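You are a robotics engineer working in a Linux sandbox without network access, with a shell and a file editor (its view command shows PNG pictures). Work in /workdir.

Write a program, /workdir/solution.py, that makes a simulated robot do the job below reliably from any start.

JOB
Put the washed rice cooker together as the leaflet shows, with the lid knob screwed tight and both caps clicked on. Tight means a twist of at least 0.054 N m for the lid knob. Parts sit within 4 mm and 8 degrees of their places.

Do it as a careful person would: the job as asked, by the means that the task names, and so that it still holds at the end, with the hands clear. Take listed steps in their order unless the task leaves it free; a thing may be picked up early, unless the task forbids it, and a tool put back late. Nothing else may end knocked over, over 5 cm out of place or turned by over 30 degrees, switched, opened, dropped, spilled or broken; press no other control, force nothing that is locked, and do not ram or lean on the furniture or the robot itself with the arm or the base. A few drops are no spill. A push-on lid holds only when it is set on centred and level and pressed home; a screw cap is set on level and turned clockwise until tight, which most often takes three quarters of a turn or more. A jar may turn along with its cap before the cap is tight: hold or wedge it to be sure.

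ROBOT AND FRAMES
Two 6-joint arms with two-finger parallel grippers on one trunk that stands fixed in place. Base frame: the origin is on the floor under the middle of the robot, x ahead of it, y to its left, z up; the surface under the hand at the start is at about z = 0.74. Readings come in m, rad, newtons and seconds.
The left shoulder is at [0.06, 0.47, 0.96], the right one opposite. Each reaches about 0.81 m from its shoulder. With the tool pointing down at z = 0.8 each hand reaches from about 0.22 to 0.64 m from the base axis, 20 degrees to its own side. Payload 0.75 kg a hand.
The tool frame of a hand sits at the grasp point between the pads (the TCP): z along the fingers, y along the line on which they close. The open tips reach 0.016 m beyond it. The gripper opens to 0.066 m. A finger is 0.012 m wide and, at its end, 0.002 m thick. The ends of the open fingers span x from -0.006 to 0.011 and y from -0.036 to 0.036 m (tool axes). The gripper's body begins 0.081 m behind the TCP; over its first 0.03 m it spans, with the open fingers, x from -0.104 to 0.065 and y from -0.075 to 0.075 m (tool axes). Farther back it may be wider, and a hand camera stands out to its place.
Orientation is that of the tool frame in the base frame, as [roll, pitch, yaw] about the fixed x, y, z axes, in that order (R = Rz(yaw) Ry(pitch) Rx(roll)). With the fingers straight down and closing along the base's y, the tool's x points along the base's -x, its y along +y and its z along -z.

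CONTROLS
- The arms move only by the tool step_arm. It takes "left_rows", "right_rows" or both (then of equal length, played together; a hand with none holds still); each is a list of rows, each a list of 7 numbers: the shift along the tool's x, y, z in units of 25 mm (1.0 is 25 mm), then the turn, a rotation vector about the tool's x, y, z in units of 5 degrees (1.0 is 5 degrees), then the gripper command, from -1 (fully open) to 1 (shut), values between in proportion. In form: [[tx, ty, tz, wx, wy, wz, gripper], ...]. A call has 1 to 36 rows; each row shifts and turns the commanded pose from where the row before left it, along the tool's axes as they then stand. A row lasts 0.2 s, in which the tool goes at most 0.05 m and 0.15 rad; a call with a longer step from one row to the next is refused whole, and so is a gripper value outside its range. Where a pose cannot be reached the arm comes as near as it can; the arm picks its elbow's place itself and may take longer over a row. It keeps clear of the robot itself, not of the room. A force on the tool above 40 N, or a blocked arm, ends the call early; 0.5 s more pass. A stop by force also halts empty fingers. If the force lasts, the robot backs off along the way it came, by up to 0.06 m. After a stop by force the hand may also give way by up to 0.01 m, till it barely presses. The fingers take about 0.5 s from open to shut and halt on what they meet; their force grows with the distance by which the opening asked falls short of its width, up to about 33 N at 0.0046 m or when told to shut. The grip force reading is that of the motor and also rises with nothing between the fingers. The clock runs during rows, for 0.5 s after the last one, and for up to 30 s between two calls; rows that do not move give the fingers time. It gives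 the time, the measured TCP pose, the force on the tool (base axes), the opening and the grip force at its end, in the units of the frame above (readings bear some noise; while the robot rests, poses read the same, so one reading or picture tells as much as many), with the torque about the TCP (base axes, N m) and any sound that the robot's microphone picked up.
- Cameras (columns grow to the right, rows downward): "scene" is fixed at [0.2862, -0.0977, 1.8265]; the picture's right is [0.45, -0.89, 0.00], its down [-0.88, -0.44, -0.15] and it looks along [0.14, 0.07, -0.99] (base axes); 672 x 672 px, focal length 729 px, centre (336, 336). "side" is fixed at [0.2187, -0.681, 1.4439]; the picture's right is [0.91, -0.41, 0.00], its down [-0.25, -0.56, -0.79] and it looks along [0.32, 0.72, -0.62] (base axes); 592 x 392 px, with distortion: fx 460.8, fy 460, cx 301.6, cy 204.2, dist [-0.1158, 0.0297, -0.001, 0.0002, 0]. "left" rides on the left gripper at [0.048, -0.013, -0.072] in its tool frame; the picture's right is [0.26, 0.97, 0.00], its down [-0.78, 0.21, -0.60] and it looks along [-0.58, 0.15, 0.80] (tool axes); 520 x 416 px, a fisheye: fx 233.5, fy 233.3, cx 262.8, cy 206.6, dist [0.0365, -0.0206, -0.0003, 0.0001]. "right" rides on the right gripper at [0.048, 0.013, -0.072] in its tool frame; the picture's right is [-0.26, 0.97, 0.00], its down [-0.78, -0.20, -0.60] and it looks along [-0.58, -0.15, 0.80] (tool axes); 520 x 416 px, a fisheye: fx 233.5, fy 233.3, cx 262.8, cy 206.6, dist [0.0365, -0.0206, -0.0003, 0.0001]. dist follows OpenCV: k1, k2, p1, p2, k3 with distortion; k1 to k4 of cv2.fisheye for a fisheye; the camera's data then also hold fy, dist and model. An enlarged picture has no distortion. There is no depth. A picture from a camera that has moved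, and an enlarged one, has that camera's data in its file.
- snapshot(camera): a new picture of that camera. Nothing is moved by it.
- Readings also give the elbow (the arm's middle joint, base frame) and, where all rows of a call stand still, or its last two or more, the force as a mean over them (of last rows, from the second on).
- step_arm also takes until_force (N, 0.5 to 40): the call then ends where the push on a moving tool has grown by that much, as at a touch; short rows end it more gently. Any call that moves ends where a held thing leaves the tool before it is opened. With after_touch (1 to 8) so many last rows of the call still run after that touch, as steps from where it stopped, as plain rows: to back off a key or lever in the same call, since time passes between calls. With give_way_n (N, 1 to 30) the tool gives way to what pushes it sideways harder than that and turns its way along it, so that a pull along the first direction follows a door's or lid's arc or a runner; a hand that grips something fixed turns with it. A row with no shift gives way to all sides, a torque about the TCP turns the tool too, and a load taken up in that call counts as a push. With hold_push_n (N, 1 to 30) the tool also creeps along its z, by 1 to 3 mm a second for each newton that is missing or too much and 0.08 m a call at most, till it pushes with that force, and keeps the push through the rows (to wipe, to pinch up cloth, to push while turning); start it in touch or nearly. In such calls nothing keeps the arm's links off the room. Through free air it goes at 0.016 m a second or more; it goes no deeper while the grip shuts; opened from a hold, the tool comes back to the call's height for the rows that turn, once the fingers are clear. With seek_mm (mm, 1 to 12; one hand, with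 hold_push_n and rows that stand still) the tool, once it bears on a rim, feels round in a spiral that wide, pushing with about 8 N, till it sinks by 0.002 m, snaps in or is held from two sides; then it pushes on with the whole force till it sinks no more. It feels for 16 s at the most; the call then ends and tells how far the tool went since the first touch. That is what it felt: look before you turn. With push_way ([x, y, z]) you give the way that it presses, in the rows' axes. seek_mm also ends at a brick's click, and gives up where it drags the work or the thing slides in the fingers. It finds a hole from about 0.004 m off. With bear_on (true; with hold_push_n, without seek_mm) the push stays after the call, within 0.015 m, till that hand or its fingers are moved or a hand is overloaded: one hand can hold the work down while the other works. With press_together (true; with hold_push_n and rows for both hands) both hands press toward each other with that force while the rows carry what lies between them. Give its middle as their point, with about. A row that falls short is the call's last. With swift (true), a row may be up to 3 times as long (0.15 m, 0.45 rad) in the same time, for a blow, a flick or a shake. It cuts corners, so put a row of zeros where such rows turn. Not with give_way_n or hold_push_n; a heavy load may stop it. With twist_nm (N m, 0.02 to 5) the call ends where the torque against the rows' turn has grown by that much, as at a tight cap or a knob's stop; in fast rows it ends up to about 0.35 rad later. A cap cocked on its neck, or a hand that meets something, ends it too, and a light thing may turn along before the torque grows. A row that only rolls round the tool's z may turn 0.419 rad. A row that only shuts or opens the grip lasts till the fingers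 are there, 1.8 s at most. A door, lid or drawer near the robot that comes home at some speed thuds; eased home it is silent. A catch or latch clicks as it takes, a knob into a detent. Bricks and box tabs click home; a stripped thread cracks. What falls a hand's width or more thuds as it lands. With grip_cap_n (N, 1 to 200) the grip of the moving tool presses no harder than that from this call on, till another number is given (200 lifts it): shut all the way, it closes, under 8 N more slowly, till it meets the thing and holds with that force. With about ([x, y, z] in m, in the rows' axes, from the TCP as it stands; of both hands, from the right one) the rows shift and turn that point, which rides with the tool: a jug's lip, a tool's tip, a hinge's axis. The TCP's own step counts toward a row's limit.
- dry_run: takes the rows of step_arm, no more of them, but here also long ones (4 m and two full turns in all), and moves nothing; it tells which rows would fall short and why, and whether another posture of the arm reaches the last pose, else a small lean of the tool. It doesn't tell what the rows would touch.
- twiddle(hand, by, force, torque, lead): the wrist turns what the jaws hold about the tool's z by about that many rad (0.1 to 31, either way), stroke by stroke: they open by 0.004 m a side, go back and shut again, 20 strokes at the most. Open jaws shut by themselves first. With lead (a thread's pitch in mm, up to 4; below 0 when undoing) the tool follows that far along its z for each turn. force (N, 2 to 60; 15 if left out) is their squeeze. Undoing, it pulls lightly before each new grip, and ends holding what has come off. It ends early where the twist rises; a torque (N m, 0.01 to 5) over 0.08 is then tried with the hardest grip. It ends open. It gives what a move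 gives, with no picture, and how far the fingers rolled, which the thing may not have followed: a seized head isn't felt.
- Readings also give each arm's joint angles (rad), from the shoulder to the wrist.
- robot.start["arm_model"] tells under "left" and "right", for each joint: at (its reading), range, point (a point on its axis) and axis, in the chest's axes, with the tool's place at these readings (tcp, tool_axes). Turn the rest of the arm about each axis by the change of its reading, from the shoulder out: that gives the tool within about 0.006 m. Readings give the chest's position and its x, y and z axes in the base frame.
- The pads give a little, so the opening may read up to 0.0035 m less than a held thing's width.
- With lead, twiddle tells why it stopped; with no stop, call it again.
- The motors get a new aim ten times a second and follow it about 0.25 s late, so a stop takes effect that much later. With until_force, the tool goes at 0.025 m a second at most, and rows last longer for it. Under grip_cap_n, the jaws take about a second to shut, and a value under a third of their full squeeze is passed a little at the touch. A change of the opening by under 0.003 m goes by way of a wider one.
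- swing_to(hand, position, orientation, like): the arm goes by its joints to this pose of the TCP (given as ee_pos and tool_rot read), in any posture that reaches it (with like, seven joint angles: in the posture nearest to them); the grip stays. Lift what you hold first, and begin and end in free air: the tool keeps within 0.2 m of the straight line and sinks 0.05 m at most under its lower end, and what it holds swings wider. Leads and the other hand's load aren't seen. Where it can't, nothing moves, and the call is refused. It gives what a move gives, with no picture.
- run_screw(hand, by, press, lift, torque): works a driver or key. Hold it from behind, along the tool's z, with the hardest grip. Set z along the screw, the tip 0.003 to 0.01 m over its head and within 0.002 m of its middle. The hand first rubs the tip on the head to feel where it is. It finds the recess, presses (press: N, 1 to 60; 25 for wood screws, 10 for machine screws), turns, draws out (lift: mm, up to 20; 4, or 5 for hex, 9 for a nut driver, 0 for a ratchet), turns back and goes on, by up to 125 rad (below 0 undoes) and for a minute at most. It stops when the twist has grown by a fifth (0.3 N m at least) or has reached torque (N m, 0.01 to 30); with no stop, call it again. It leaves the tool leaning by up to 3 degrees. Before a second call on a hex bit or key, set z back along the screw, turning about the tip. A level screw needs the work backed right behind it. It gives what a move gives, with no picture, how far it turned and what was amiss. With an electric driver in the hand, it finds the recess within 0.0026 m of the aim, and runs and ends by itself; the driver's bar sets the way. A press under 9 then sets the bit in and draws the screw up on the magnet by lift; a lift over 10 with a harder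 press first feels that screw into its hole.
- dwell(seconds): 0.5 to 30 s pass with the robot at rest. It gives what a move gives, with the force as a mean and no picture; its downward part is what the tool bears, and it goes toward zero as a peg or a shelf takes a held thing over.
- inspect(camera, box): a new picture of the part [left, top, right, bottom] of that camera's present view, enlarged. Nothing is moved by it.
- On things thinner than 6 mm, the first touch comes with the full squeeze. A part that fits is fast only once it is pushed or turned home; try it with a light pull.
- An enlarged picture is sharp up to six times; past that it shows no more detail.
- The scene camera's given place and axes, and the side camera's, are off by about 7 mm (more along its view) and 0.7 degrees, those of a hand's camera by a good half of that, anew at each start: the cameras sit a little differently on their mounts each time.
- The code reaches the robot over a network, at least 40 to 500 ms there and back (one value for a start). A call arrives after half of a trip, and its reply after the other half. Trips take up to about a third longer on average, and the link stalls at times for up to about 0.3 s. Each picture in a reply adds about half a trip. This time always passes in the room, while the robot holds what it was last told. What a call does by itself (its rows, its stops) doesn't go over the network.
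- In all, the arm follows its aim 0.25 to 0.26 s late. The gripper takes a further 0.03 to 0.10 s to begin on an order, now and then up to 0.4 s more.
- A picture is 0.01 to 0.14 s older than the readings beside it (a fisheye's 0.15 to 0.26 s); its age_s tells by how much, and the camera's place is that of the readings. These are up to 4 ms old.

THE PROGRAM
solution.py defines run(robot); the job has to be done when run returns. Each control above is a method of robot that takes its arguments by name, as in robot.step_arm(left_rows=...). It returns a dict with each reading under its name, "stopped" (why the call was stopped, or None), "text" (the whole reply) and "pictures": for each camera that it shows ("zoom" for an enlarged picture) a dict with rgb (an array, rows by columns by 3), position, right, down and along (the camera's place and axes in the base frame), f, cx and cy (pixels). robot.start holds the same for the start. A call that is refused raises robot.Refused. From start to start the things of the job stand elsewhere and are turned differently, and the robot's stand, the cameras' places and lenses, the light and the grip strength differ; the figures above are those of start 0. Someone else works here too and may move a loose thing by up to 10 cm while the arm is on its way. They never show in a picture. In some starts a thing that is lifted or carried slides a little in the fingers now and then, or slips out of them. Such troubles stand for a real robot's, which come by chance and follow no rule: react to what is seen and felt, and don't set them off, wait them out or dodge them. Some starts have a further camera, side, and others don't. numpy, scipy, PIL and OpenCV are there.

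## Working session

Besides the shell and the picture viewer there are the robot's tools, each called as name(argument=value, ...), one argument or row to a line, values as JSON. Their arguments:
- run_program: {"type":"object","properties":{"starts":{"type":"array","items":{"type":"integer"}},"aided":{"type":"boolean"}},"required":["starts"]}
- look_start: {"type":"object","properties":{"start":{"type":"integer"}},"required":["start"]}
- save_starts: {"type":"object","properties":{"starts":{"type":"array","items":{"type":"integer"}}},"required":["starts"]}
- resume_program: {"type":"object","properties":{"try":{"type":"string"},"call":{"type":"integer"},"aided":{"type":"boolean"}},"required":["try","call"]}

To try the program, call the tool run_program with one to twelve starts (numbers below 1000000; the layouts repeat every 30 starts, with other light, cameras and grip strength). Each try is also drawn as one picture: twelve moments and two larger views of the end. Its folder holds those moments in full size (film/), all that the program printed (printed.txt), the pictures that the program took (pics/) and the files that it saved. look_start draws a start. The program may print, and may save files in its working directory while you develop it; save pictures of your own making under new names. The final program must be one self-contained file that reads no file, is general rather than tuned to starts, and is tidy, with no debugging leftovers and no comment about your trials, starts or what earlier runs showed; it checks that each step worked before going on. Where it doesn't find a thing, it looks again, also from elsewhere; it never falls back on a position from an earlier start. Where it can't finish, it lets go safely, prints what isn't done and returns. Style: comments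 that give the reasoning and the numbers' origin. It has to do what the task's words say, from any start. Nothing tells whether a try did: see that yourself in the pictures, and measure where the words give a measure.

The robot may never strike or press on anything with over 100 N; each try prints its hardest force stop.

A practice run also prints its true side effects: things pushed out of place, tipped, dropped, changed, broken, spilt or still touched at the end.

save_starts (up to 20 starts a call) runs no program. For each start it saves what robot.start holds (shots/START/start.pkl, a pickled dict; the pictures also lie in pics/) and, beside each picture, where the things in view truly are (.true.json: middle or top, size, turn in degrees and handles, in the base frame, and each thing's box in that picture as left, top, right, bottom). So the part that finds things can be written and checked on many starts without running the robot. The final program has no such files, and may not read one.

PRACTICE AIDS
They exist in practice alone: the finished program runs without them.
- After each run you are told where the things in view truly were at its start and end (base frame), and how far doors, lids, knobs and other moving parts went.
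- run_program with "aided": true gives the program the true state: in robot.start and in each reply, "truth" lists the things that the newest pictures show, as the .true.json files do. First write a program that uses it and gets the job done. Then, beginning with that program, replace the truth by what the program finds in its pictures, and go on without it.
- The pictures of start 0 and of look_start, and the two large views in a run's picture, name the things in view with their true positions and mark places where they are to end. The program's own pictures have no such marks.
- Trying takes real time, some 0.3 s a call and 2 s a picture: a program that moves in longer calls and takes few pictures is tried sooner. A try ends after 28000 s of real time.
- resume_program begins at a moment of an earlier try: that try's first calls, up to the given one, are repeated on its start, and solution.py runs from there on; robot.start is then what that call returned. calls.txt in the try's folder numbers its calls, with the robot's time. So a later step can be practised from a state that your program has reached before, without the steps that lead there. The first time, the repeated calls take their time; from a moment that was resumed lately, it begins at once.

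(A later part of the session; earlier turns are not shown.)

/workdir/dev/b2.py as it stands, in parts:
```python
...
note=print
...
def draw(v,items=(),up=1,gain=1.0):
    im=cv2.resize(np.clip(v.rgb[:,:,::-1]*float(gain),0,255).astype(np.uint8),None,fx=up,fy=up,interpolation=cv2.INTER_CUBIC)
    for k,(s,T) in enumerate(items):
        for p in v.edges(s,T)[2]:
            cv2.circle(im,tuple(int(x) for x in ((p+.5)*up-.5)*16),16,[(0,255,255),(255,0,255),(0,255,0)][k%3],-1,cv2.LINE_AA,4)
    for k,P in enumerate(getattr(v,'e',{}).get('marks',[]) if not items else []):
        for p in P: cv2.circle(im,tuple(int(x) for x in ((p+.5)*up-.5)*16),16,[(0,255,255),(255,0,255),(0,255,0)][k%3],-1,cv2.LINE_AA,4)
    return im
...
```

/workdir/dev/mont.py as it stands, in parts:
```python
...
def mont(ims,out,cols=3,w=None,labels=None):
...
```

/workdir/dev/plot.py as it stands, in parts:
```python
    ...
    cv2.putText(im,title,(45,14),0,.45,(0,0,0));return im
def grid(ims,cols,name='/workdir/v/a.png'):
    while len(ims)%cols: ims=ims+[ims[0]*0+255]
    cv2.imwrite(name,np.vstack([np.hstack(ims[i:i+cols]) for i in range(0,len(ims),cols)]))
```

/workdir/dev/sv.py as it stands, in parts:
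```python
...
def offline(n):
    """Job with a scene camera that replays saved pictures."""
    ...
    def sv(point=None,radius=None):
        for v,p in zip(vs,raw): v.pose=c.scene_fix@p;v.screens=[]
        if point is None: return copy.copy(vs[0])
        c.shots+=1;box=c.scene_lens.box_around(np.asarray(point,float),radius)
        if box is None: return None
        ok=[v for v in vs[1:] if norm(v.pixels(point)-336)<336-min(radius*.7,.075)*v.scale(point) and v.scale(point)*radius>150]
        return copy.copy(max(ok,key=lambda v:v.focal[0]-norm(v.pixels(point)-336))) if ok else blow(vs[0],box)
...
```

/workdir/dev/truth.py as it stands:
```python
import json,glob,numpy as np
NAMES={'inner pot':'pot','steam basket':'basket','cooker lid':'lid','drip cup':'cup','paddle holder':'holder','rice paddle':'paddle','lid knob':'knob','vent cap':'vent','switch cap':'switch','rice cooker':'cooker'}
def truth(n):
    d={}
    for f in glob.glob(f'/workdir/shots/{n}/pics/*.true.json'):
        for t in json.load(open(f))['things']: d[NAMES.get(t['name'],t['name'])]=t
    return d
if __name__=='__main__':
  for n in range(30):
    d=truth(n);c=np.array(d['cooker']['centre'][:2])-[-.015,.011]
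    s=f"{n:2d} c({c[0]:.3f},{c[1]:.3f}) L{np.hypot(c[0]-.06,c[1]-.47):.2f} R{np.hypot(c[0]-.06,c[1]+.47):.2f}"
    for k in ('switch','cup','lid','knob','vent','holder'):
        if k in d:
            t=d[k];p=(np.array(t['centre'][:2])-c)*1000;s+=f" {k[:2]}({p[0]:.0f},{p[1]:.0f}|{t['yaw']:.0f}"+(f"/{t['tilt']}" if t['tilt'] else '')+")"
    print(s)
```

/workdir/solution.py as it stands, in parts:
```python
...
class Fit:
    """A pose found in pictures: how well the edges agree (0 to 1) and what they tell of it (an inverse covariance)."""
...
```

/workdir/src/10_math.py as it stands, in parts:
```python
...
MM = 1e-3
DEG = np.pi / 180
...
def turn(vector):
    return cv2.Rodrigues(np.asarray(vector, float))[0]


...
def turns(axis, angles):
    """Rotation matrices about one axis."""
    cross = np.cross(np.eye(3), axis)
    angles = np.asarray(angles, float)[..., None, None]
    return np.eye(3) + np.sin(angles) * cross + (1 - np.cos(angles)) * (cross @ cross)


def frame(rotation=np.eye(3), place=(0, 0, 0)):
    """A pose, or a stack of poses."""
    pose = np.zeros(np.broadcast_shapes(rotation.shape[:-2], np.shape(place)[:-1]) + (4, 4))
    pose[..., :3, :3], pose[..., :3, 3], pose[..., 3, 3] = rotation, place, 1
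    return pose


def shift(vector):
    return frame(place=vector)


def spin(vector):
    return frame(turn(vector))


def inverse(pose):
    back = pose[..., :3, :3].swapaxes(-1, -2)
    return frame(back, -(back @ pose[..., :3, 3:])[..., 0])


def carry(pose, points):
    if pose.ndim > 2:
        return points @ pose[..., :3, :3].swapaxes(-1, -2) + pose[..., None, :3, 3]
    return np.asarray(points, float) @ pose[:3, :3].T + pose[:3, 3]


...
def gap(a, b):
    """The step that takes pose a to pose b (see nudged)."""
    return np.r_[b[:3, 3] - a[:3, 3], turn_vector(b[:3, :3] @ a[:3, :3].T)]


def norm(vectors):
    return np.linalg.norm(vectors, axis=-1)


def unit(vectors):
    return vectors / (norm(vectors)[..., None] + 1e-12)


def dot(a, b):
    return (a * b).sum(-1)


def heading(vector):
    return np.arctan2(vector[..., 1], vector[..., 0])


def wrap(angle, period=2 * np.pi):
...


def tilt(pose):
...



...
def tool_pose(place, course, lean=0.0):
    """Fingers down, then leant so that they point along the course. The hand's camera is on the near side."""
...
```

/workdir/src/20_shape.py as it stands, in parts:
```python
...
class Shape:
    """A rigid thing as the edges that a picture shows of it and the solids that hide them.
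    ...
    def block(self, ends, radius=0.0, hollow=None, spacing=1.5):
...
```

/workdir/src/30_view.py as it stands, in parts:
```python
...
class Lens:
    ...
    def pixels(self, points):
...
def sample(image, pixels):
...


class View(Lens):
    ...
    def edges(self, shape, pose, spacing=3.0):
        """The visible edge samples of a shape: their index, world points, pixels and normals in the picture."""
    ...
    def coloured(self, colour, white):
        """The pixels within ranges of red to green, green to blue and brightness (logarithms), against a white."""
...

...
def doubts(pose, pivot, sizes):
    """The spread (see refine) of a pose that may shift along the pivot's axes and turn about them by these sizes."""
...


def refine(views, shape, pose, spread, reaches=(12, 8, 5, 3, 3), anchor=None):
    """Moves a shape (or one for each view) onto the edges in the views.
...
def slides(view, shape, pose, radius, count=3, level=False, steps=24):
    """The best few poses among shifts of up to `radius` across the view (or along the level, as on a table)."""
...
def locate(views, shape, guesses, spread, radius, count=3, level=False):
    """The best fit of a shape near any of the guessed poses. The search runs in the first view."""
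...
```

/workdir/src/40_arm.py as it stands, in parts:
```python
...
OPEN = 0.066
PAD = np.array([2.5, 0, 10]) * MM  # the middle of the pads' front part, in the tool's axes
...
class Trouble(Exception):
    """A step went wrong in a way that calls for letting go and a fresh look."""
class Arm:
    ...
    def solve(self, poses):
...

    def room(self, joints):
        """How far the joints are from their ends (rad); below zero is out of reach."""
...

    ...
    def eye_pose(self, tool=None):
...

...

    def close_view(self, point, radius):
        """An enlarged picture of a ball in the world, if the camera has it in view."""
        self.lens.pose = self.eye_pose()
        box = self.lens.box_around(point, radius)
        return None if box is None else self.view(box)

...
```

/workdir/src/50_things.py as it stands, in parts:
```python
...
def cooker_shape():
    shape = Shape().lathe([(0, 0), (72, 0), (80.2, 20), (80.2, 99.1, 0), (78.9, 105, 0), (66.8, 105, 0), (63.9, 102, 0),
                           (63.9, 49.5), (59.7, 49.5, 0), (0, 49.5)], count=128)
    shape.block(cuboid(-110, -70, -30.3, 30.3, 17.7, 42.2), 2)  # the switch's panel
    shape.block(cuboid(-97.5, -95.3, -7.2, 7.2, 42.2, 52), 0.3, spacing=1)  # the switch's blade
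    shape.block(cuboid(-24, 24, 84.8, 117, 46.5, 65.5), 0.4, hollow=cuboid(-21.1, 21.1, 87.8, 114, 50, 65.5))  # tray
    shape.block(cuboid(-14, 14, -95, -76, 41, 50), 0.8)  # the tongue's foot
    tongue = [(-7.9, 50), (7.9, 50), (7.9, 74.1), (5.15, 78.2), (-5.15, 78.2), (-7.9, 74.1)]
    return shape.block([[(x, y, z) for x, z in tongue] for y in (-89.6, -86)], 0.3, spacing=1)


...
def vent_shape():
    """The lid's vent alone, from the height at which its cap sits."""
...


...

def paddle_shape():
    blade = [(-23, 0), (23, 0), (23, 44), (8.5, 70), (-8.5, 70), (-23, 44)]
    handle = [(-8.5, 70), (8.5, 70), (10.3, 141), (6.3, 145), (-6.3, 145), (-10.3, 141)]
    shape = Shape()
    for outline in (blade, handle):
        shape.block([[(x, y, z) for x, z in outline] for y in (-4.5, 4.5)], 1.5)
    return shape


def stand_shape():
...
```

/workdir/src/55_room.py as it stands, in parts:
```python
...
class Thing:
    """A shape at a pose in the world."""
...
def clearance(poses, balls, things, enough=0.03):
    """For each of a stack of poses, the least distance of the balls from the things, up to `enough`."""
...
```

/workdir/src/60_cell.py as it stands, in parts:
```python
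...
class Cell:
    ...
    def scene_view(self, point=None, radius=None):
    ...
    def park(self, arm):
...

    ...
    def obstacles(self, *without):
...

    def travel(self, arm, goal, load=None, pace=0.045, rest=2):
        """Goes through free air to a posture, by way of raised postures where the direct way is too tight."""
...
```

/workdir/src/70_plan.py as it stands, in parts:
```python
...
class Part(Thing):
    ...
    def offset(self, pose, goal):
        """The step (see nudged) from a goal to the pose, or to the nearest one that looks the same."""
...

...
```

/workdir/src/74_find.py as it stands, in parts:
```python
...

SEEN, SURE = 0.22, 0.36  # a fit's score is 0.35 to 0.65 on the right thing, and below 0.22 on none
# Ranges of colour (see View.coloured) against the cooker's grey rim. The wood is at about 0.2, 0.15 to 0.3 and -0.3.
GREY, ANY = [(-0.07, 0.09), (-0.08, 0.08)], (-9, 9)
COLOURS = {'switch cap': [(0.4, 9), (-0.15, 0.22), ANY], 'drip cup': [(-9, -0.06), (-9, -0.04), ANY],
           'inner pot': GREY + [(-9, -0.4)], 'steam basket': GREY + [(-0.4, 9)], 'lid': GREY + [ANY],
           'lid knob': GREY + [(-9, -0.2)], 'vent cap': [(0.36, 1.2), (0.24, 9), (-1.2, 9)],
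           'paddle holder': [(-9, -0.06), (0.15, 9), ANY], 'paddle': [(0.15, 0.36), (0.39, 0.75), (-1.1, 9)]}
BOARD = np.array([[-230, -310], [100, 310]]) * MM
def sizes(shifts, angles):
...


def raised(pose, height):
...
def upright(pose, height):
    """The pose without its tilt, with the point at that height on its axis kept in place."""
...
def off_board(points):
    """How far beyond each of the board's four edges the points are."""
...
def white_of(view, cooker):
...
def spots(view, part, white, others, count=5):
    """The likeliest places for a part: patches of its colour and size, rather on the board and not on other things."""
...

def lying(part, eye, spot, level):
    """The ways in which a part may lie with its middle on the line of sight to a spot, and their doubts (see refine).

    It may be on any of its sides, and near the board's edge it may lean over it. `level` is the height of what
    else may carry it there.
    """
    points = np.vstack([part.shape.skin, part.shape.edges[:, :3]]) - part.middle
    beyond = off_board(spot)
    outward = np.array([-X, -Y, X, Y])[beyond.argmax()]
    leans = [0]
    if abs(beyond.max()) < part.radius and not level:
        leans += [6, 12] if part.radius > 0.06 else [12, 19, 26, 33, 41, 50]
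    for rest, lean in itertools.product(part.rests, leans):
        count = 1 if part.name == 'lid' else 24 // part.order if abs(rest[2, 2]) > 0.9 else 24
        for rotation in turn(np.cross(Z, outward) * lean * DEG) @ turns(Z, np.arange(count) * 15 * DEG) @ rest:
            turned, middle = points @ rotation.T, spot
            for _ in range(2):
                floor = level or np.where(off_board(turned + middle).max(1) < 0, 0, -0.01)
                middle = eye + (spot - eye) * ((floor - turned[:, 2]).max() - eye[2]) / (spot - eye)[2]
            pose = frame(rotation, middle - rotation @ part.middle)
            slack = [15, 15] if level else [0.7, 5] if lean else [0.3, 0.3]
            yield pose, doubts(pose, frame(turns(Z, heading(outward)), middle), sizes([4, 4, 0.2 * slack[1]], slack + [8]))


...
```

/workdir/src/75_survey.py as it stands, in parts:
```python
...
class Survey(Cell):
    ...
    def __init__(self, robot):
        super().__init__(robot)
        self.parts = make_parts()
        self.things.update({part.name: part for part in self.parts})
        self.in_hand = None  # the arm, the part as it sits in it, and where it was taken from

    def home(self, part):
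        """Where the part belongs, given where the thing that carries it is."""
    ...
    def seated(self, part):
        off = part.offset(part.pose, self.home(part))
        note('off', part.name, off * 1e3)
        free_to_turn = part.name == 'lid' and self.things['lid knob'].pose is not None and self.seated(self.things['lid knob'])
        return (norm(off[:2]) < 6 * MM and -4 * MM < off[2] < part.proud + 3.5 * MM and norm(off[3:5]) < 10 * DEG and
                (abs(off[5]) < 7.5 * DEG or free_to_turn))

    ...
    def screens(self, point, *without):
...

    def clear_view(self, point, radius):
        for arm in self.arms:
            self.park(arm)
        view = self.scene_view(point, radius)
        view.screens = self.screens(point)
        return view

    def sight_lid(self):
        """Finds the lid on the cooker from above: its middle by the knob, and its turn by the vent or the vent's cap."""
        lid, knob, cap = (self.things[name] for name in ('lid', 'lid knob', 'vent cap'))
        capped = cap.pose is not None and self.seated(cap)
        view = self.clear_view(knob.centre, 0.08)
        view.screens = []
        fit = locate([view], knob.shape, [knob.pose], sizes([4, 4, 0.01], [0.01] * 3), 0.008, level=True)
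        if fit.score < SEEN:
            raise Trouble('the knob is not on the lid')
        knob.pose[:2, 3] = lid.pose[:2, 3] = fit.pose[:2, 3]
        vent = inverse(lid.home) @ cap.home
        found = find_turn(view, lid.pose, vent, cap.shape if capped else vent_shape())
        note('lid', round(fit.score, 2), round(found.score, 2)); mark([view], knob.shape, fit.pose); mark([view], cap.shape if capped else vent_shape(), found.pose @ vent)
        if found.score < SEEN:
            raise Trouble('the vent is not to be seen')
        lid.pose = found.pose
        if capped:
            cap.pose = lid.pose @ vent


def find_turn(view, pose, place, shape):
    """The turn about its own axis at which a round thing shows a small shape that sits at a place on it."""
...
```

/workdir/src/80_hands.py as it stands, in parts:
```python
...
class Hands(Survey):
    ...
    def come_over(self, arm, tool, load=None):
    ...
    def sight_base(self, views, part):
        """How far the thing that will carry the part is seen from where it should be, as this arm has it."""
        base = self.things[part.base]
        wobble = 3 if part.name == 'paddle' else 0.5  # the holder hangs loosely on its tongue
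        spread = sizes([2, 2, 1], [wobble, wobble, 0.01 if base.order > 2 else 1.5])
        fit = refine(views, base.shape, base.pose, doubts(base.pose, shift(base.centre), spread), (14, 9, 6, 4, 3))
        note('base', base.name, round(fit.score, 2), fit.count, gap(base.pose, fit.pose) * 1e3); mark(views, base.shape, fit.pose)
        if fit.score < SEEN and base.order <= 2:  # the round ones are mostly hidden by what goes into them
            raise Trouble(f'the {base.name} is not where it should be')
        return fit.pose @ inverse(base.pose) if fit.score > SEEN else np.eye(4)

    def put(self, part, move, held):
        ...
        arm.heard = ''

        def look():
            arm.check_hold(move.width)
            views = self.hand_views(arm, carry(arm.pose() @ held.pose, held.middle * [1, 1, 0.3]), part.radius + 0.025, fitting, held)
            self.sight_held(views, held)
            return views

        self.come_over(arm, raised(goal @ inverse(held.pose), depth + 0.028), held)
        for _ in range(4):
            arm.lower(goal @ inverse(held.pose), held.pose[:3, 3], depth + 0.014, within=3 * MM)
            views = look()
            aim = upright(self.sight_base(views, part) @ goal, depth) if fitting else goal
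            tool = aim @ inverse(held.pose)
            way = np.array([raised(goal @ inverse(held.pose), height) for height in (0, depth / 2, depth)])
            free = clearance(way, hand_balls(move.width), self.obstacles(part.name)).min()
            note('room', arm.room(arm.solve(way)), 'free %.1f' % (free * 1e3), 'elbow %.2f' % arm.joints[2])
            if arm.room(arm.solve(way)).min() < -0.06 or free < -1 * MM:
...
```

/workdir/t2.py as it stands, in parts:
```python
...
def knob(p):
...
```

```bash
cd /workdir && python3 - <<'EOF'
p='/workdir/src/74_find.py';s=open(p).read()
a=s.index("def lying(")
s=s[:a]+'''def laid(part, rotation, eye, spot, level):
    """The pose in which a part, so turned and with its middle on the line of sight to a spot, touches what carries it.

    That is the board or the table, unless a `level` is given.
    """
    points, middle = (np.vstack([part.shape.skin, part.shape.edges[:, :3]]) - part.middle) @ rotation.T, spot
    for _ in range(2):
        floor = level or np.where(off_board(points + middle).max(1) < 0, 0, -0.01)
        middle = eye + (spot - eye) * ((floor - points[:, 2]).max() - eye[2]) / (spot - eye)[2]
    return frame(rotation, middle - rotation @ part.middle)


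def lying(part, eye, spot, level):
    """Guesses (pose, doubts) at how a part lies at a spot: on any of its sides, and near the board's edge leaning over it."""
    beyond = off_board(spot)
    outward = np.array([-X, -Y, X, Y])[beyond.argmax()]
    leans, guesses = [0], []
    if -0.004 - 0.1 * part.radius < beyond.max() < part.radius and not level and part.name != 'paddle':
        leans += [6, 12] if part.radius > 0.06 else [12, 19, 26, 33, 41, 50]
    for rest, lean in itertools.product(part.rests, leans):
        count = 1 if part.name == 'lid' else 24 // part.order if abs(rest[2, 2]) > 0.9 else 24
        for rotation in turn(np.cross(Z, outward) * lean * DEG) @ turns(Z, np.arange(count) * 15 * DEG) @ rest:
            pose = laid(part, rotation, eye, spot, level)
            slack = [15, 15] if level else [0.7, 5] if lean else [3, 3] if part.name == 'paddle' else [0.3, 0.3]
            pivot = frame(turns(Z, heading(outward)), carry(pose, part.middle))
            guesses.append((pose, doubts(pose, pivot, sizes([4, 4, 0.05 * slack[1]], slack + [8]))))
    return guesses


def match(view, part, guesses, white, radius):
    """The best of some guesses at a part's pose. Its score also tells how well it covers the patch of its colour."""
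    starts = [(worth, pose, spread) for guess, spread in guesses for worth, pose in
              slides(view, part.shape, guess, radius, 1, level=True, steps=5 if len(guesses) > 30 else 16)]
    starts.sort(key=lambda s: -s[0])
    colour, fits = view.coloured(COLOURS[part.name], white), [Fit(None, 0.0, None, 0)]
    for _, pose, spread in starts[:12] + [s for s in starts[12:] if tilt(s[1]) < 1][:6]:
        fit = refine([view], part.shape, pose, spread, (20, 14, 9, 6, 4, 3))
        cover = view.cover(part, fit.pose)
        rim = cv2.dilate(cover, np.ones((15, 15))) - cover
        fit.score += 0.2 * ((colour * cover).sum() / (cover.sum() + 1) - (colour * rim).sum() / (rim.sum() + 1) - 1)
        fits.append(fit)
    # Of the poses that fit about as well, the right one explains the most edges.
    good = max(fit.score for fit in fits) - 0.15
    return max(fits, key=lambda fit: (fit.score > good) * (fit.score - 0.15) * fit.count * (1.05 if fit.count and tilt(fit.pose) < 1 else 1))


def darkness(view, part, pose):
    """How much darker than the face around it a cap's or the knob's hole is, if the part lies like this."""
    across = np.array([-1, 0, 1]) * MM
    hole = np.array([[(x, y, 0) for y in 1.5 * across] for x in across])
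    face = np.array([(side * part.high[0] * (0.8 if part.name == 'vent cap' else 0.6), y, 0) for side in (-1, 1) for y in 1.5 * across])
    hole, face = (sample(view.tone, view.pixels(carry(pose, points))).mean(-1) for points in (hole, face))
    return np.median(face) - hole.mean(1).min()
'''
open(p,'w').write(s)

p='/workdir/src/75_survey.py';s=open(p).read()
a=s.index("    def clear_view(");b=s.index("    def sight_lid(")
s=s[:a]+'''    def clear_view(self, point=None, radius=None):
        for arm in self.arms:
            self.park(arm)
        return self.scene_view(point, radius)

    def look_from(self, point, side):
        """Brings a hand's camera high over the things to where it sees a point from about that side, and gives the arm."""
        best = -np.inf, None, None
        for arm in self.arms:
            course = heading(point - carry(arm.origin, arm.shoulder))
            places = [point * [1, 1, 0] + [dx, dy, 0.25] for dx, dy in itertools.product(np.arange(-4, 5) * 0.05, repeat=2)]
            poses = np.array([tool_pose(place, course + swing * DEG, lean * DEG) for place in places
                              for swing in range(-90, 181, 90) for lean in (-20, 0, 25)])
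            joints, eyes = arm.solve(poses), arm.eye_pose(poses)
            sight = unit(point - eyes[:, :3, 3])
            fingers = unit(carry(poses, PAD) - eyes[:, :3, 3])
            able = (arm.room(joints) > 0.15) & (dot(sight, eyes[:, :3, 2]) > 0.75) & (dot(sight, fingers) < 0.97)
            worth = np.where(able, np.minimum(-sight @ side, 0.5) - 0.05 * norm(joints - arm.joints), -np.inf)
            best = max(best, (worth.max(), arm, joints[worth.argmax()]), key=lambda b: b[0])
        _, arm, joints = best
        if arm is None:
            raise Trouble('no hand can look there')
        self.park(self.arms[arm is self.arms[0]])
        arm.opening = OPEN
        self.travel(arm, joints)
        return arm

    def eyes(self):
        """Ways to take pictures: from above, and then from the hands over several places on the board."""
        yield self.clear_view
        for x, y in itertools.product((-0.2, 0.05), (-0.22, 0.22)):
            yield self.look_from(np.array([x, y, 0]), -unit(np.array([x, y, 0]))).close_view

    def level(self, part, eye, spot):
        """The height of any other thing that the line of sight to a spot meets, or 0."""
        points = eye + (spot - eye) * ((np.arange(0.18, 0.002, -MM) - eye[2]) / (spot - eye)[2])[:, None]
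        met = clearance(shift(points), np.zeros((1, 4)), self.obstacles(part.name, 'trunk')) < 0
        return points[met.argmax(), 2] * met.any()

    def search(self, part, eye, known):
        """Looks for a part at the patches of its colour and at the known poses. Gives the best fit and its picture."""
        whole = eye()
        white, best = white_of(whole, self.things['cooker']), (Fit(None, 0.0, None, 0), None)
        places = spots(whole, part, white, self.obstacles(part.name, 'board', 'table', 'trunk'))
        for spot in places[:2] + [carry(pose, part.middle) for pose in known] + places[2:]:
            view = eye(spot, max(0.08 * norm(whole.eye - spot), part.radius + 0.025))
            if view is None:
                continue
            view.screens += self.screens(spot, part.name)
            guesses = lying(part, view.eye, spot, self.level(part, view.eye, spot))
            guesses += [(pose, doubts(pose, shift(carry(pose, part.middle)), sizes([3, 3, 1], [3, 3, 5]))) for pose in known]
            fit = match(view, part, guesses, white, 0.25 * part.radius + 0.003)
            twin = self.things.get({'lid': 'steam basket', 'steam basket': 'lid'}.get(part.name))
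            if twin and twin.pose is None and match(view, twin, lying(twin, view.eye, spot, 0), white, 0.02).score > fit.score:
                continue  # these two have the same outline
            note('search', part.name, spot * 1e3, round(fit.score, 2))
            best = max(best, (fit, view), key=lambda b: b[0].score)
            if fit.score > SURE:
                break
        return best

    def find(self, part):
        """Finds a part wherever it is."""
        base = self.things[part.base]
        known = [self.home(part)] if part.name in self.tried else []
        if part.name == 'paddle' and 'stand' in self.things:
            known.append(raised(self.things['stand'].pose, 2 * MM))
        part.pose = None
        for eye in self.eyes():
            fit, view = self.search(part, eye, known)
            if fit.score > SEEN:
                break
        else:
            raise Trouble(f'the {part.name} is nowhere to be seen')
        pose = fit.pose
        mark([view], part.shape, pose)
        if part.name == 'lid':
            pose = find_turn(view, pose, inverse(part.home) @ self.things['vent cap'].home, vent_shape()).pose
        part.pose = pose
        if part.name in ('switch cap', 'lid knob', 'vent cap') and not self.seated(part):
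            part.pose = self.find_hole(part, view)
        if part.name == 'paddle' and 'stand' not in self.things and tilt(pose) < 0.3:
            self.things['stand'] = Thing('stand', stand_shape(), upright(pose, 0.016))
        part.lies_flat = abs(part.pose[2, :3]).max() > np.cos(2 * DEG) and carry(part.pose, part.shape.skin)[:, 2].min() < 1 * MM

    def find_hole(self, part, view):
        """The caps and the knob have the same outline on several of their sides. Only their hole tells which it is."""
        count = 4 if part.name == 'switch cap' else 2
        poses = [part.pose @ shift(part.middle) @ spin(Y * 2 * np.pi * k / count) @ shift(-part.middle) for k in range(count)]
        poses.sort(key=lambda pose: unit(view.eye - part.centre) @ pose[:3, 2])  # by how well the hole would show
        poses.sort(key=lambda pose: pose[2, 2] > 0.6)
        for pose in poses[:-1]:
            seen, place = view, pose
            if unit(pose[:3, 3] - view.eye) @ pose[:3, 2] < 0.25:
                seen = self.look_from(pose[:3, 3], -pose[:3, 2]).close_view(part.centre, part.radius + 0.015)
                place = locate([seen], part.shape, [pose], sizes([3, 3, 1], [1, 1, 2]), 0.008).pose
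            note('hole', part.name, pose[:3, 2], 'sight %.2f' % (unit(pose[:3, 3] - seen.eye) @ pose[:3, 2]), 'dark %.2f' % darkness(seen, part, place)); mark([seen], part.shape, place)
            if darkness(seen, part, place) > 0.2:
                return pose
        return poses[-1]

    def check(self, part):
        """Looks from above whether a part is still where it was, and finds it if not."""
        if part.pose is not None:
            view = self.clear_view(part.centre, max(0.083, part.radius + 0.025))
            view.screens = self.screens(part.centre)
            fit = locate([view], part.shape, [part.pose], doubts(part.pose, shift(part.centre), sizes([2, 2, 0.1], [0.2, 0.2, 1])), 0.003, level=True)
            note('check', part.name, round(fit.score, 2), gap(part.pose, fit.pose) * 1e3)
            if fit.score > 0.3:
                part.pose = fit.pose
                return
        self.find(part)

    def check_cooker(self):
        """The cooker is light and may have been shifted, with all that sits on it."""
        cooker = self.things['cooker']
        riders = [part for part in self.parts if part.pose is not None and self.seated(part)]
        spread = sizes([5, 5, 0.01], [0.01, 0.01, 5])
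        for radius, yaws in ((0.01, [0]), (0.12, range(-180, 180, 10))):
            view = self.clear_view(cooker.centre, 0.13 + radius)
            view.screens = [(part.shape, part.pose) for part in riders if radius < 0.1]
            fit = locate([view], cooker.shape, [cooker.pose @ spin(Z * yaw * DEG) for yaw in yaws], spread, radius, 3 + len(yaws) // 3, level=True)
            note('cooker', round(fit.score, 2), gap(np.eye(4), fit.pose) * 1e3)
            if fit.score > 0.33:
                break
        if fit.score < SEEN:
            raise Trouble('the cooker is not to be seen')
        moved = fit.pose @ inverse(cooker.pose)
        for thing in riders + [cooker]:
            thing.pose = moved @ thing.pose

'''+s[b:]
s=s.replace("""        view = self.clear_view(knob.centre, 0.08)
        view.screens = []
""","""        view = self.clear_view(knob.centre, 0.08)
""")
s=s.replace("""        self.in_hand = None  # the arm, the part as it sits in it, and where it was taken from
""","""        self.in_hand = None  # the arm, the part as it sits in it, and where it was taken from
        self.tried = set()  # the parts that a hand has brought to the cooker
""")
s=s.replace("""        off = part.offset(part.pose, self.home(part))
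        note('off', part.name, off * 1e3)
""","""        if part.pose is None or part.name not in self.tried:
            return False
        off = part.offset(part.pose, self.home(part))
""")
s=s.replace("self.things['lid knob'].pose is not None and self.seated(self.things['lid knob'])","self.seated(self.things['lid knob'])")
s=s.replace("capped = cap.pose is not None and self.seated(cap)","capped = self.seated(cap)")
s=s.replace("[part for part in self.parts if part.pose is not None and self.seated(part)]","[part for part in self.parts if self.seated(part)]")
s=s.replace("        base = self.things[part.base]\n        known =","        known =")
open(p,'w').write(s)
p='/workdir/src/40_arm.py';s=open(p).read()
s=s.replace('''    def close_view(self, point, radius):
        """An enlarged picture of a ball in the world, if the camera has it in view."""
''','''    def close_view(self, point=None, radius=None):
        """An enlarged picture of a ball in the world, if the camera has it in view. Without a ball, the whole picture."""
        if point is None:
            return self.view()
''')
open(p,'w').write(s)
p='/workdir/src/80_hands.py';s=open(p).read()
s=s.replace("""        self.come_over(arm, raised(goal @ inverse(held.pose), depth + 0.028), held)
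        for _ in range(4):""","""        if fitting:
            self.tried.add(part.name)
        self.come_over(arm, raised(goal @ inverse(held.pose), depth + 0.028), held)
        for _ in range(4):""")
open(p,'w').write(s)
EOF
cat > /tmp/a.py <<'EOF'
exec(open('/workdir/dev/sv.py').read())
mark=lambda *a:0
LOGS=[];note=lambda *a:LOGS.append(' '.join(str(x) for x in a[2:]))
class NoArm:
    def __init__(s,c): s.c=c
    def close_view(s,p=None,r=None): LOGS.append('ELSEWHERE');return s.c.scene_view(p,None if p is None else .083)
for n in [int(a) for a in sys.argv[1:]]:
    c=offline(n);c.look_from=lambda *a:NoArm(c)
    for name in ('inner pot','lid','steam basket','paddle','paddle holder','drip cup','lid knob','switch cap','vent cap'):
        p=c.things[name];t0=time.time();ctr,yaw,tl=c.true[name];LOGS.clear();c.shots=0
        try: c.find(p)
        except Trouble as e: print(n,name,e,LOGS);continue
        d=(p.centre-ctr)*1e3;dy=wrap(heading(p.pose[:3,0])/DEG-90-yaw,360/p.order if p.order<3 else 1e-3)
        bad=norm(d)>2.5 or abs(tilt(p.pose)/DEG-tl)>4 or (abs(dy)>4 and tl<5)
        if bad or name in sys.argv[0] or c.shots>3 or (name=='paddle') or tl==90: print(n,name[-6:],'BAD'*bool(bad),f'd{d} tilt {tilt(p.pose)/DEG:.0f}/{tl:.0f} yaw {dy:.0f}',c.shots,'|'.join(LOGS)[:230],'%.0fs'%(time.time()-t0),flush=True)
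EOF
(python3 /tmp/a.py 30 31 32 34 36 37 > /tmp/o1.txt 2>&1 &); python3 /tmp/a.py 33 35 38 39 41 43 > /tmp/o2.txt 2>&1; sleep 5; cat /tmp/o1.txt /tmp/o2.txt
```

```text
Shell command timed out.
Tool interaction exceeded 880.0 seconds.
```

```bash

```

```text
(no output)
```

```bash
cd /workdir; cat /tmp/o1.txt /tmp/o2.txt | cut -c1-300; ps aux --sort=-%mem | head -4 | cut -c1-150; free -m
```

```text
30 paddle  d[-0.3  0.4 -1.5] tilt 1/1 yaw 0 5 [-158. -266.   87.] 0.26|[140. 252.  87.] 0.0|[-218.  310.   87.] 0.0|[ -32. -340.   87.] 0.0|[-220.  368.   87.] 0.0 3s
30 d knob  d[-0.9  0.7  1. ] tilt 90/90 yaw 0 1 [-254.   -30.    13.2] 0.36|[-1.  -0.1 -0. ] sight 0.33 dark 1.27 0s
30 ch cap  d[-1.   0.8 -0.5] tilt 90/90 yaw 24 1 [-250.   170.     8.8] 0.61|[-0. -0. -1.] sight 0.93 dark 0.02|[-0.9  0.3  0. ] sight 0.35 dark 0.23 1s
31 paddle  d[ 0.9  0.3 -1.5] tilt 1/1 yaw -0 5 [106. 260.  87.] 0.0|[-160. -274.   87.] 0.27|[ 22. 322.  87.] 0.0|[134.  14.  87.] 0.0|[164. 312.  87.] 0.0 3s
32 paddle the paddle is nowhere to be seen ['[-166. -254.   87.] 0.2', '[ -68. -328.   87.] 0.0', '[100. 280.  87.] 0.0', '[110. 158.  87.] 0.0', '[-152. -300.   87.] 0.0', 'ELSEWHERE', 'ELSEWHERE', '[-166. -254.   87.] 0.2', 'ELSEWHERE', '[ -68. -328.   87.] 0.0', 'ELSEWHERE', '[100. 280.  87.] 0.0
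34 paddle  d[ 1.4 -0.3 -1.5] tilt 0/1 yaw -0 5 [ 90. 282.  87.] 0.0|[-168. -258.   87.] 0.23|[ -76. -336.   87.] 0.0|[ 98. 156.  87.] 0.0|[ 108. -268.   87.] 0.0 3s
36 er pot  d[-0.  -0.2 -0. ] tilt 0/0 yaw 0 5 [ 32.  232.   46.8] 0.35|[-16.  232.   46.8] 0.0|[ 18.  278.   46.8] 0.0|[ 80.  232.   46.8] 0.0|[ 56.  190.   46.8] 0.0 0s
36 paddle  d[ 0.9  0.5 -1.5] tilt 1/1 yaw 0 5 [-162. -268.   87.] 0.31|[  8. 314.  87.] 0.0|[100. 252.  87.] 0.0|[ 66. 300.  87.] 0.0|[124.  12.  87.] 0.0 3s
33 paddle  d[ 0.4  0.7 -1.5] tilt 2/1 yaw -0 5 [-166. -268.   87.] 0.27|[  2. 330.  87.] 0.0|[ 96. 260.  87.] 0.0|[146. 314.  87.] 0.0|[ 94. 140.  87.] 0.0 3s
35 paddle the paddle is nowhere to be seen ['[-164. -252.   87.] 0.15', '[ -58. -322.   87.] 0.0', '[104. 284.  87.] 0.0', '[112. 160.  87.] 0.0', '[-154. -300.   87.] 0.0', 'ELSEWHERE', 'ELSEWHERE', '[-164. -252.   87.] 0.15', 'ELSEWHERE', '[ -58. -322.   87.] 0.0', 'ELSEWHERE', '[104. 284.  87.] 0
38 paddle the paddle is nowhere to be seen ['[-162. -270.   87.] 0.22', '[ 98. 280.  87.] 0.0', '[108. 158.  87.] 0.0', '[ -70. -334.   87.] 0.0', '[-298. -262.   87.] 0.0', 'ELSEWHERE', 'ELSEWHERE', '[-162. -270.   87.] 0.22', 'ELSEWHERE', '[ 98. 280.  87.] 0.0', 'ELSEWHERE', '[108. 158.  87.] 0.0'
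39 er pot  d[-0.3 -0.5  0. ] tilt 0/0 yaw -0 5 [ 38.  252.   46.8] 0.34|[  6.  216.   46.8] 0.16|[ -8.  266.   46.8] 0.0|[ 74.  284.   46.8] 0.0|[ 58.  208.   46.8] 0.0 0s
USER       PID %CPU %MEM    VSZ   RSS TTY      STAT START   TIME COMMAND
root         1  0.2  0.3  66908 12512 ?        S<Ll 16:42   0:47 /process_api --firecracker-init --addr 0.0.0.0:2024 --max-ws-buffer-size 32768 --bloc
agent     6489  0.0  0.1   5392  4292 ?        Ss   21:14   0:00 bash /dev/fd/3
               total        used        free      shared  buff/cache   available
Mem:            3984         264        3817          13          53        3720
Swap:              0           0           0
```

```bash
cd /workdir && python3 - <<'EOF'
p='/workdir/src/74_find.py';s=open(p).read()
s=s.replace("SEEN, SURE = 0.22, 0.36","SEEN, SURE = 0.22, 0.32")
s=s.replace("(sample(view.tone, view.pixels(carry(pose, points))).mean(-1) for","(sample(view.tone, view.pixels(carry(pose, points)))[..., 0] for")
s=s.replace("""    if -0.004 - 0.1 * part.radius < beyond.max() < part.radius and not level and part.name != 'paddle':""","""    if -0.004 - 0.1 * part.radius < beyond.max() < part.radius and not level:""")
s=s.replace("""[0.7, 5] if lean else [3, 3] if part.name == 'paddle' else [0.3, 0.3]""","""[0.7, 5] if lean else [0.3, 0.3]""")
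s=s.replace("'paddle': [(0.15, 0.36), (0.39, 0.75), (-1.1, 9)]}","'paddle': [(0.15, 0.36), (0.37, 0.75), (-1.3, 9)]}")
s=s.replace("""        fit.score += 0.2 * ((colour * cover).sum() / (cover.sum() + 1) - (colour * rim).sum() / (rim.sum() + 1) - 1)
""","""        stands_out = (colour * cover).sum() / (cover.sum() + 1) - (colour * rim).sum() / (rim.sum() + 1)
        fit.score += 0.3 * min(stands_out - (0.3 if part.name == 'paddle' else 0.7), 0)  # the paddle is much like the wood
""")
open(p,'w').write(s)
p='/workdir/src/50_things.py';s=open(p).read()
s=s.replace('''def paddle_shape():
''','''def paddle_shape(stood=False):
''').replace('''    shape = Shape()
    for outline in (blade, handle):
        shape.block([[(x, y, z) for x, z in outline] for y in (-4.5, 4.5)], 1.5)
''','''    shape = stand_shape() if stood else Shape()
    for outline in (blade, handle):
        shape.block([[(x, y, z + 2 * stood) for x, z in outline] for y in (-4.5, 4.5)], 1.5)
''')
open(p,'w').write(s)
p='/workdir/src/75_survey.py';s=open(p).read()
s=s.replace("""        if part.name == 'paddle' and 'stand' not in self.things and tilt(pose) < 0.3:
            self.things['stand'] = Thing('stand', stand_shape(), upright(pose, 0.016))
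""","")
s=s.replace('''    def find_hole(''','''    def find_stand(self):
        """The paddle in its stand shows more edges than either does alone."""
        both = Thing('paddle', paddle_shape(stood=True))
        both.rests, both.order = [np.eye(3)], 2
        for eye in self.eyes():
            fit, view = self.search(both, eye, [])
            if fit.score > SEEN:
                mark([view], both.shape, fit.pose)
                self.things['stand'] = Thing('stand', stand_shape(), fit.pose)
                self.things['paddle'].pose = raised(fit.pose, 2 * MM)
                return

    def find_hole(''')
open(p,'w').write(s)
EOF
sed -i "s/        try: c.find(p)/        try: c.find_stand() if name=='paddle' else c.find(p);p.centre/; s/except Trouble as e/except Exception as e/; s/    c=offline(n);/    c=None;import gc;gc.collect();c=offline(n);/" /tmp/a.py
ulimit -v 3000000; timeout 500 python3 /tmp/a.py 30 31 32 33 34 35 36 37 38 39 41 43 2>&1 | cut -c1-250
```

```text
30 paddle  d[0.3 1.2 0.5] tilt 1/1 yaw 0 1 [-156.  -270.    88.2] 0.35 0s
30 d knob  d[-0.9  0.7  1. ] tilt 90/90 yaw 0 1 [-254.   -30.    13.2] 0.41|[-1.  -0.1 -0. ] sight 0.33 dark 1.56 0s
30 ch cap  d[-1.   0.8 -0.5] tilt 90/90 yaw 24 1 [-250.   170.     8.8] 0.67|[-0. -0. -1.] sight 0.93 dark 0.00|[-0.9  0.3  0. ] sight 0.35 dark 0.33 0s
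31 paddle  d[0.2 1.1 0.5] tilt 1/1 yaw -0 2 [ 20.  326.   88.2] 0.0|[-164.  -270.    88.2] 0.42 1s
32 paddle  d[0.1 2.1 0.5] tilt 0/1 yaw -0 2 [ -66.  -330.    88.2] 0.0|[-162.  -256.    88.2] 0.41 1s
33 paddle  d[0.1 1.  0.5] tilt 1/1 yaw -0 2 [  2.  330.   88.2] 0.0|[-166.  -272.    88.2] 0.4 1s
34 paddle  d[0.2 1.4 0.5] tilt 0/1 yaw -0 1 [-166.  -264.    88.2] 0.38 1s
35 paddle  d[0.2 2.1 0.5] tilt 0/1 yaw -0 2 [ -62.  -330.    88.2] 0.0|[-162.  -254.    88.2] 0.39 1s
36 paddle  d[0.2 1.2 0.5] tilt 1/1 yaw 0 2 [ 12.  316.   88.2] 0.0|[-164.  -272.    88.2] 0.38 1s
37 paddle 'NoneType' object has no attribute 'ndim' ['[  6.  308.   88.2] 0.0', '[120.    6.   88.2] 0.0', '[-34.  336.   88.2] 0.0', '[144.  238.   88.2] 0.0', '[142.  294.   88.2] 0.0', 'ELSEWHERE', 'ELSEWHERE', '[  6.  308.   88.2] 0.0', 'ELSEWHER
38 paddle  d[-0.1  1.7  0.5] tilt 0/1 yaw 0 1 [-164.  -264.    88.2] 0.4 1s
39 paddle 'NoneType' object has no attribute 'ndim' ['[ -8.  310.   88.2] 0.0', '[-248.   286.    88.2] 0.0', '[-246.   212.    88.2] 0.0', '[138.  292.   88.2] 0.0', '[114.  230.   88.2] 0.0', 'ELSEWHERE', 'ELSEWHERE', '[ -8.  310.   88.2] 0.0', 'EL
39 holder BAD d[-0.2  1.9  4.1] tilt 97/90 yaw -153 1 [ -48.  -340.    25.2] 0.48 4s
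41 paddle 'NoneType' object has no attribute 'ndim' ['[ 22.  306.   88.2] 0.0', '[112.  238.   88.2] 0.0', '[-20.  330.   88.2] 0.0', '[-282.    86.    88.2] 0.0', '[-284.   160.    88.2] 0.0', 'ELSEWHERE', 'ELSEWHERE', '[ 22.  306.   88.2] 0.0', 'EL
41 holder BAD d[ 0.7  0.2 -5.9] tilt 130/51 yaw -180 1 [-196.  -330.    25.2] 0.64 4s
41 ch cap BAD d[ 0.6 -0.7  3. ] tilt 1/0 yaw -0 3 [-246.     2.     8.8] 0.77|[-0. -0. -1.] sight 0.97 dark 0.00|ELSEWHERE|[ 0.8  0.6 -0. ] sight 0.12 dark 0.08|ELSEWHERE|[-0.8 -0.6  0. ] sight -0.13 dark -0.08 2s
43 paddle  d[0.1 1.6 0.5] tilt 0/1 yaw -0 1 [-162.  -270.    88.2] 0.37 1s
43 ip cup BAD d[ 0.4 -0.2  0. ] tilt 180/0 yaw -0 1 [-250.   160.    22.8] 0.71 2s
```

```bash
cd /workdir && cat > /tmp/b.py <<'EOF'
exec(open('/workdir/dev/sv.py').read())
import gc
ims=[];note=lambda *a:0
def mark(vs,s,T):
    v=vs[0];p=v.pixels(carry(T,s.skin.mean(0))).astype(int);p=np.clip(p,170,500);ims.append(draw(v,[(s,T)])[p[1]-170:p[1]+170,p[0]-170:p[0]+170])
for n,name in ((41,'paddle holder'),(43,'drip cup'),(39,'paddle holder')):
    c=None;gc.collect();c=offline(n);c.find(c.things[name])
np.set_printoptions(precision=2)
for n in (37,39,41,32):
    c=None;gc.collect();c=offline(n);v=c.scene_view();w=white_of(v,c.things['cooker']);h=v.tone@HUES-w
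    f=lambda P:np.median(sample(h,v.pixels(np.array(P)*MM)),0)
    print(n,'top',f([(-160+x,-276,146) for x in(-4,0,4)]),'blade',f([(-160+x,-276,50) for x in(-18,18,-17,17)]),'board',f([(x,-230,0) for x in(-200,-160,-120)]),'table',f([(-245,y,-10) for y in(-200,-160,-120)]))
mont(ims,'/workdir/v/a.png',3,340)
EOF
timeout 300 python3 /tmp/b.py
```

```text
37 top [0.12 0.28 0.22] blade [ 0.22  0.44 -0.3 ] board [ 0.2   0.18 -0.34] table [ 0.15  0.22 -0.14]
39 top [0.11 0.25 0.19] blade [ 0.17  0.37 -0.07] board [ 0.17  0.15 -0.29] table [ 0.17  0.23 -0.04]
41 top [0.14 0.29 0.19] blade [ 0.2   0.39 -0.17] board [ 0.18  0.13 -0.33] table [ 0.16  0.21 -0.06]
32 top [0.15 0.29 0.1 ] blade [ 0.21  0.39 -0.2 ] board [ 0.27  0.25 -0.52] table [ 0.18  0.27 -0.11]
```

View /workdir/v/a.png

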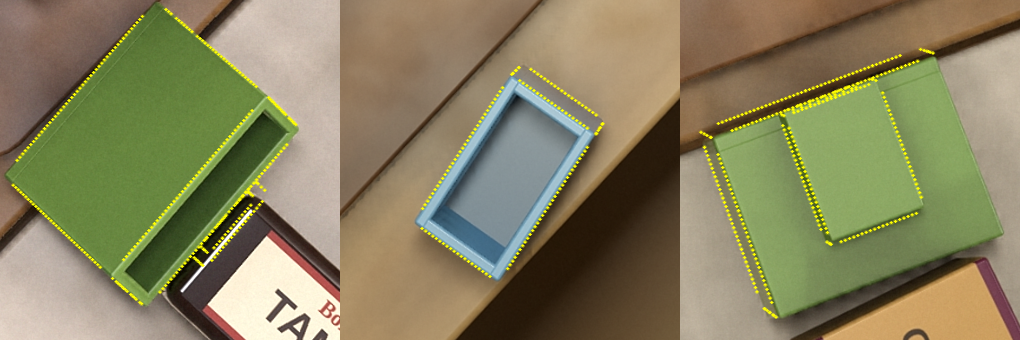

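```bash
cd /workdir && python3 - <<'EOF'
p='/workdir/src/74_find.py';s=open(p).read()
a=s.index("def match(");b=s.index("def darkness(")
s=s[:a]+'''def match(view, part, guesses, white, radius):
    """The best of some guesses at a part's pose. Its score also tells how well it covers the patch of its colour."""
    starts = [(worth, len(view.edges(part.shape, pose, 6)[0]), pose, spread) for guess, spread in guesses for worth, pose in
              slides(view, part.shape, guess, radius, 1, level=True, steps=5 if len(guesses) > 30 else 16)]
    tried = {id(s): s for key in (lambda s: s[0], lambda s: (s[0] - 0.1) * s[1], lambda s: s[0] * (tilt(s[2]) < 0.05))
             for s in sorted(starts, key=key)[-8:]}
    colour, best = view.coloured(COLOURS[part.name], white), (0, Fit(None, 0.0, None, 0))
    for _, _, pose, spread in tried.values():
        fit = refine([view], part.shape, pose, spread, (16, 12, 8, 6, 4, 3))
        cover = view.cover(part, fit.pose)
        rim = cv2.dilate(cover, np.ones((15, 15))) - cover
        stands_out = (colour * cover).sum() / (cover.sum() + 1) - (colour * rim).sum() / (rim.sum() + 1)
        fit.score += 0.3 * min(stands_out - (0 if part.name == 'paddle' else 0.7), 0)  # the paddle is much like the wood
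        # The right pose explains the most edges. Most parts stand upright, and few lean.
        likely = 1.05 ** (tilt(fit.pose) < 1) * 1.1 ** (abs(pose[2, :3]).max() > 0.999)
        best = max(best, ((fit.score - 0.2) * fit.count * likely, fit), key=lambda b: b[0])
    return best[1]


'''+s[b:]
s=s.replace("'paddle': [(0.15, 0.36), (0.37, 0.75), (-1.3, 9)]}","'paddle': [(0.05, 0.36), (0.24, 0.75), (-1.3, 9), (0.115, 9)]}")
s=s.replace("(0.24, 0.75), (-1.3, 9), (0.115, 9)]}","(0.24, 0.75), (-1.3, 9)]}")
open(p,'w').write(s)
EOF
cat > /tmp/b.py <<'EOF'
exec(open('/workdir/dev/sv.py').read())
import gc
ims=[];note=lambda *a:0
for n in (37,39,41,32,35,0,3,7):
    c=None;gc.collect();c=offline(n);v=c.scene_view();w=white_of(v,c.things['cooker']);h=v.tone@HUES-w
    g=np.stack(np.meshgrid(np.arange(-.3,.16,.002),np.arange(-.4,.4,.002),.05),-1)[:,:,0];H=sample(h,v.pixels(g))
    ims.append(np.clip((H[...,1]-H[...,0])*800+60,0,255).astype(np.uint8)[...,None].repeat(3,2))
mont(ims,'/workdir/v/a.png',8,170)
EOF
timeout 300 python3 /tmp/b.py
```

```text
(no output)
```

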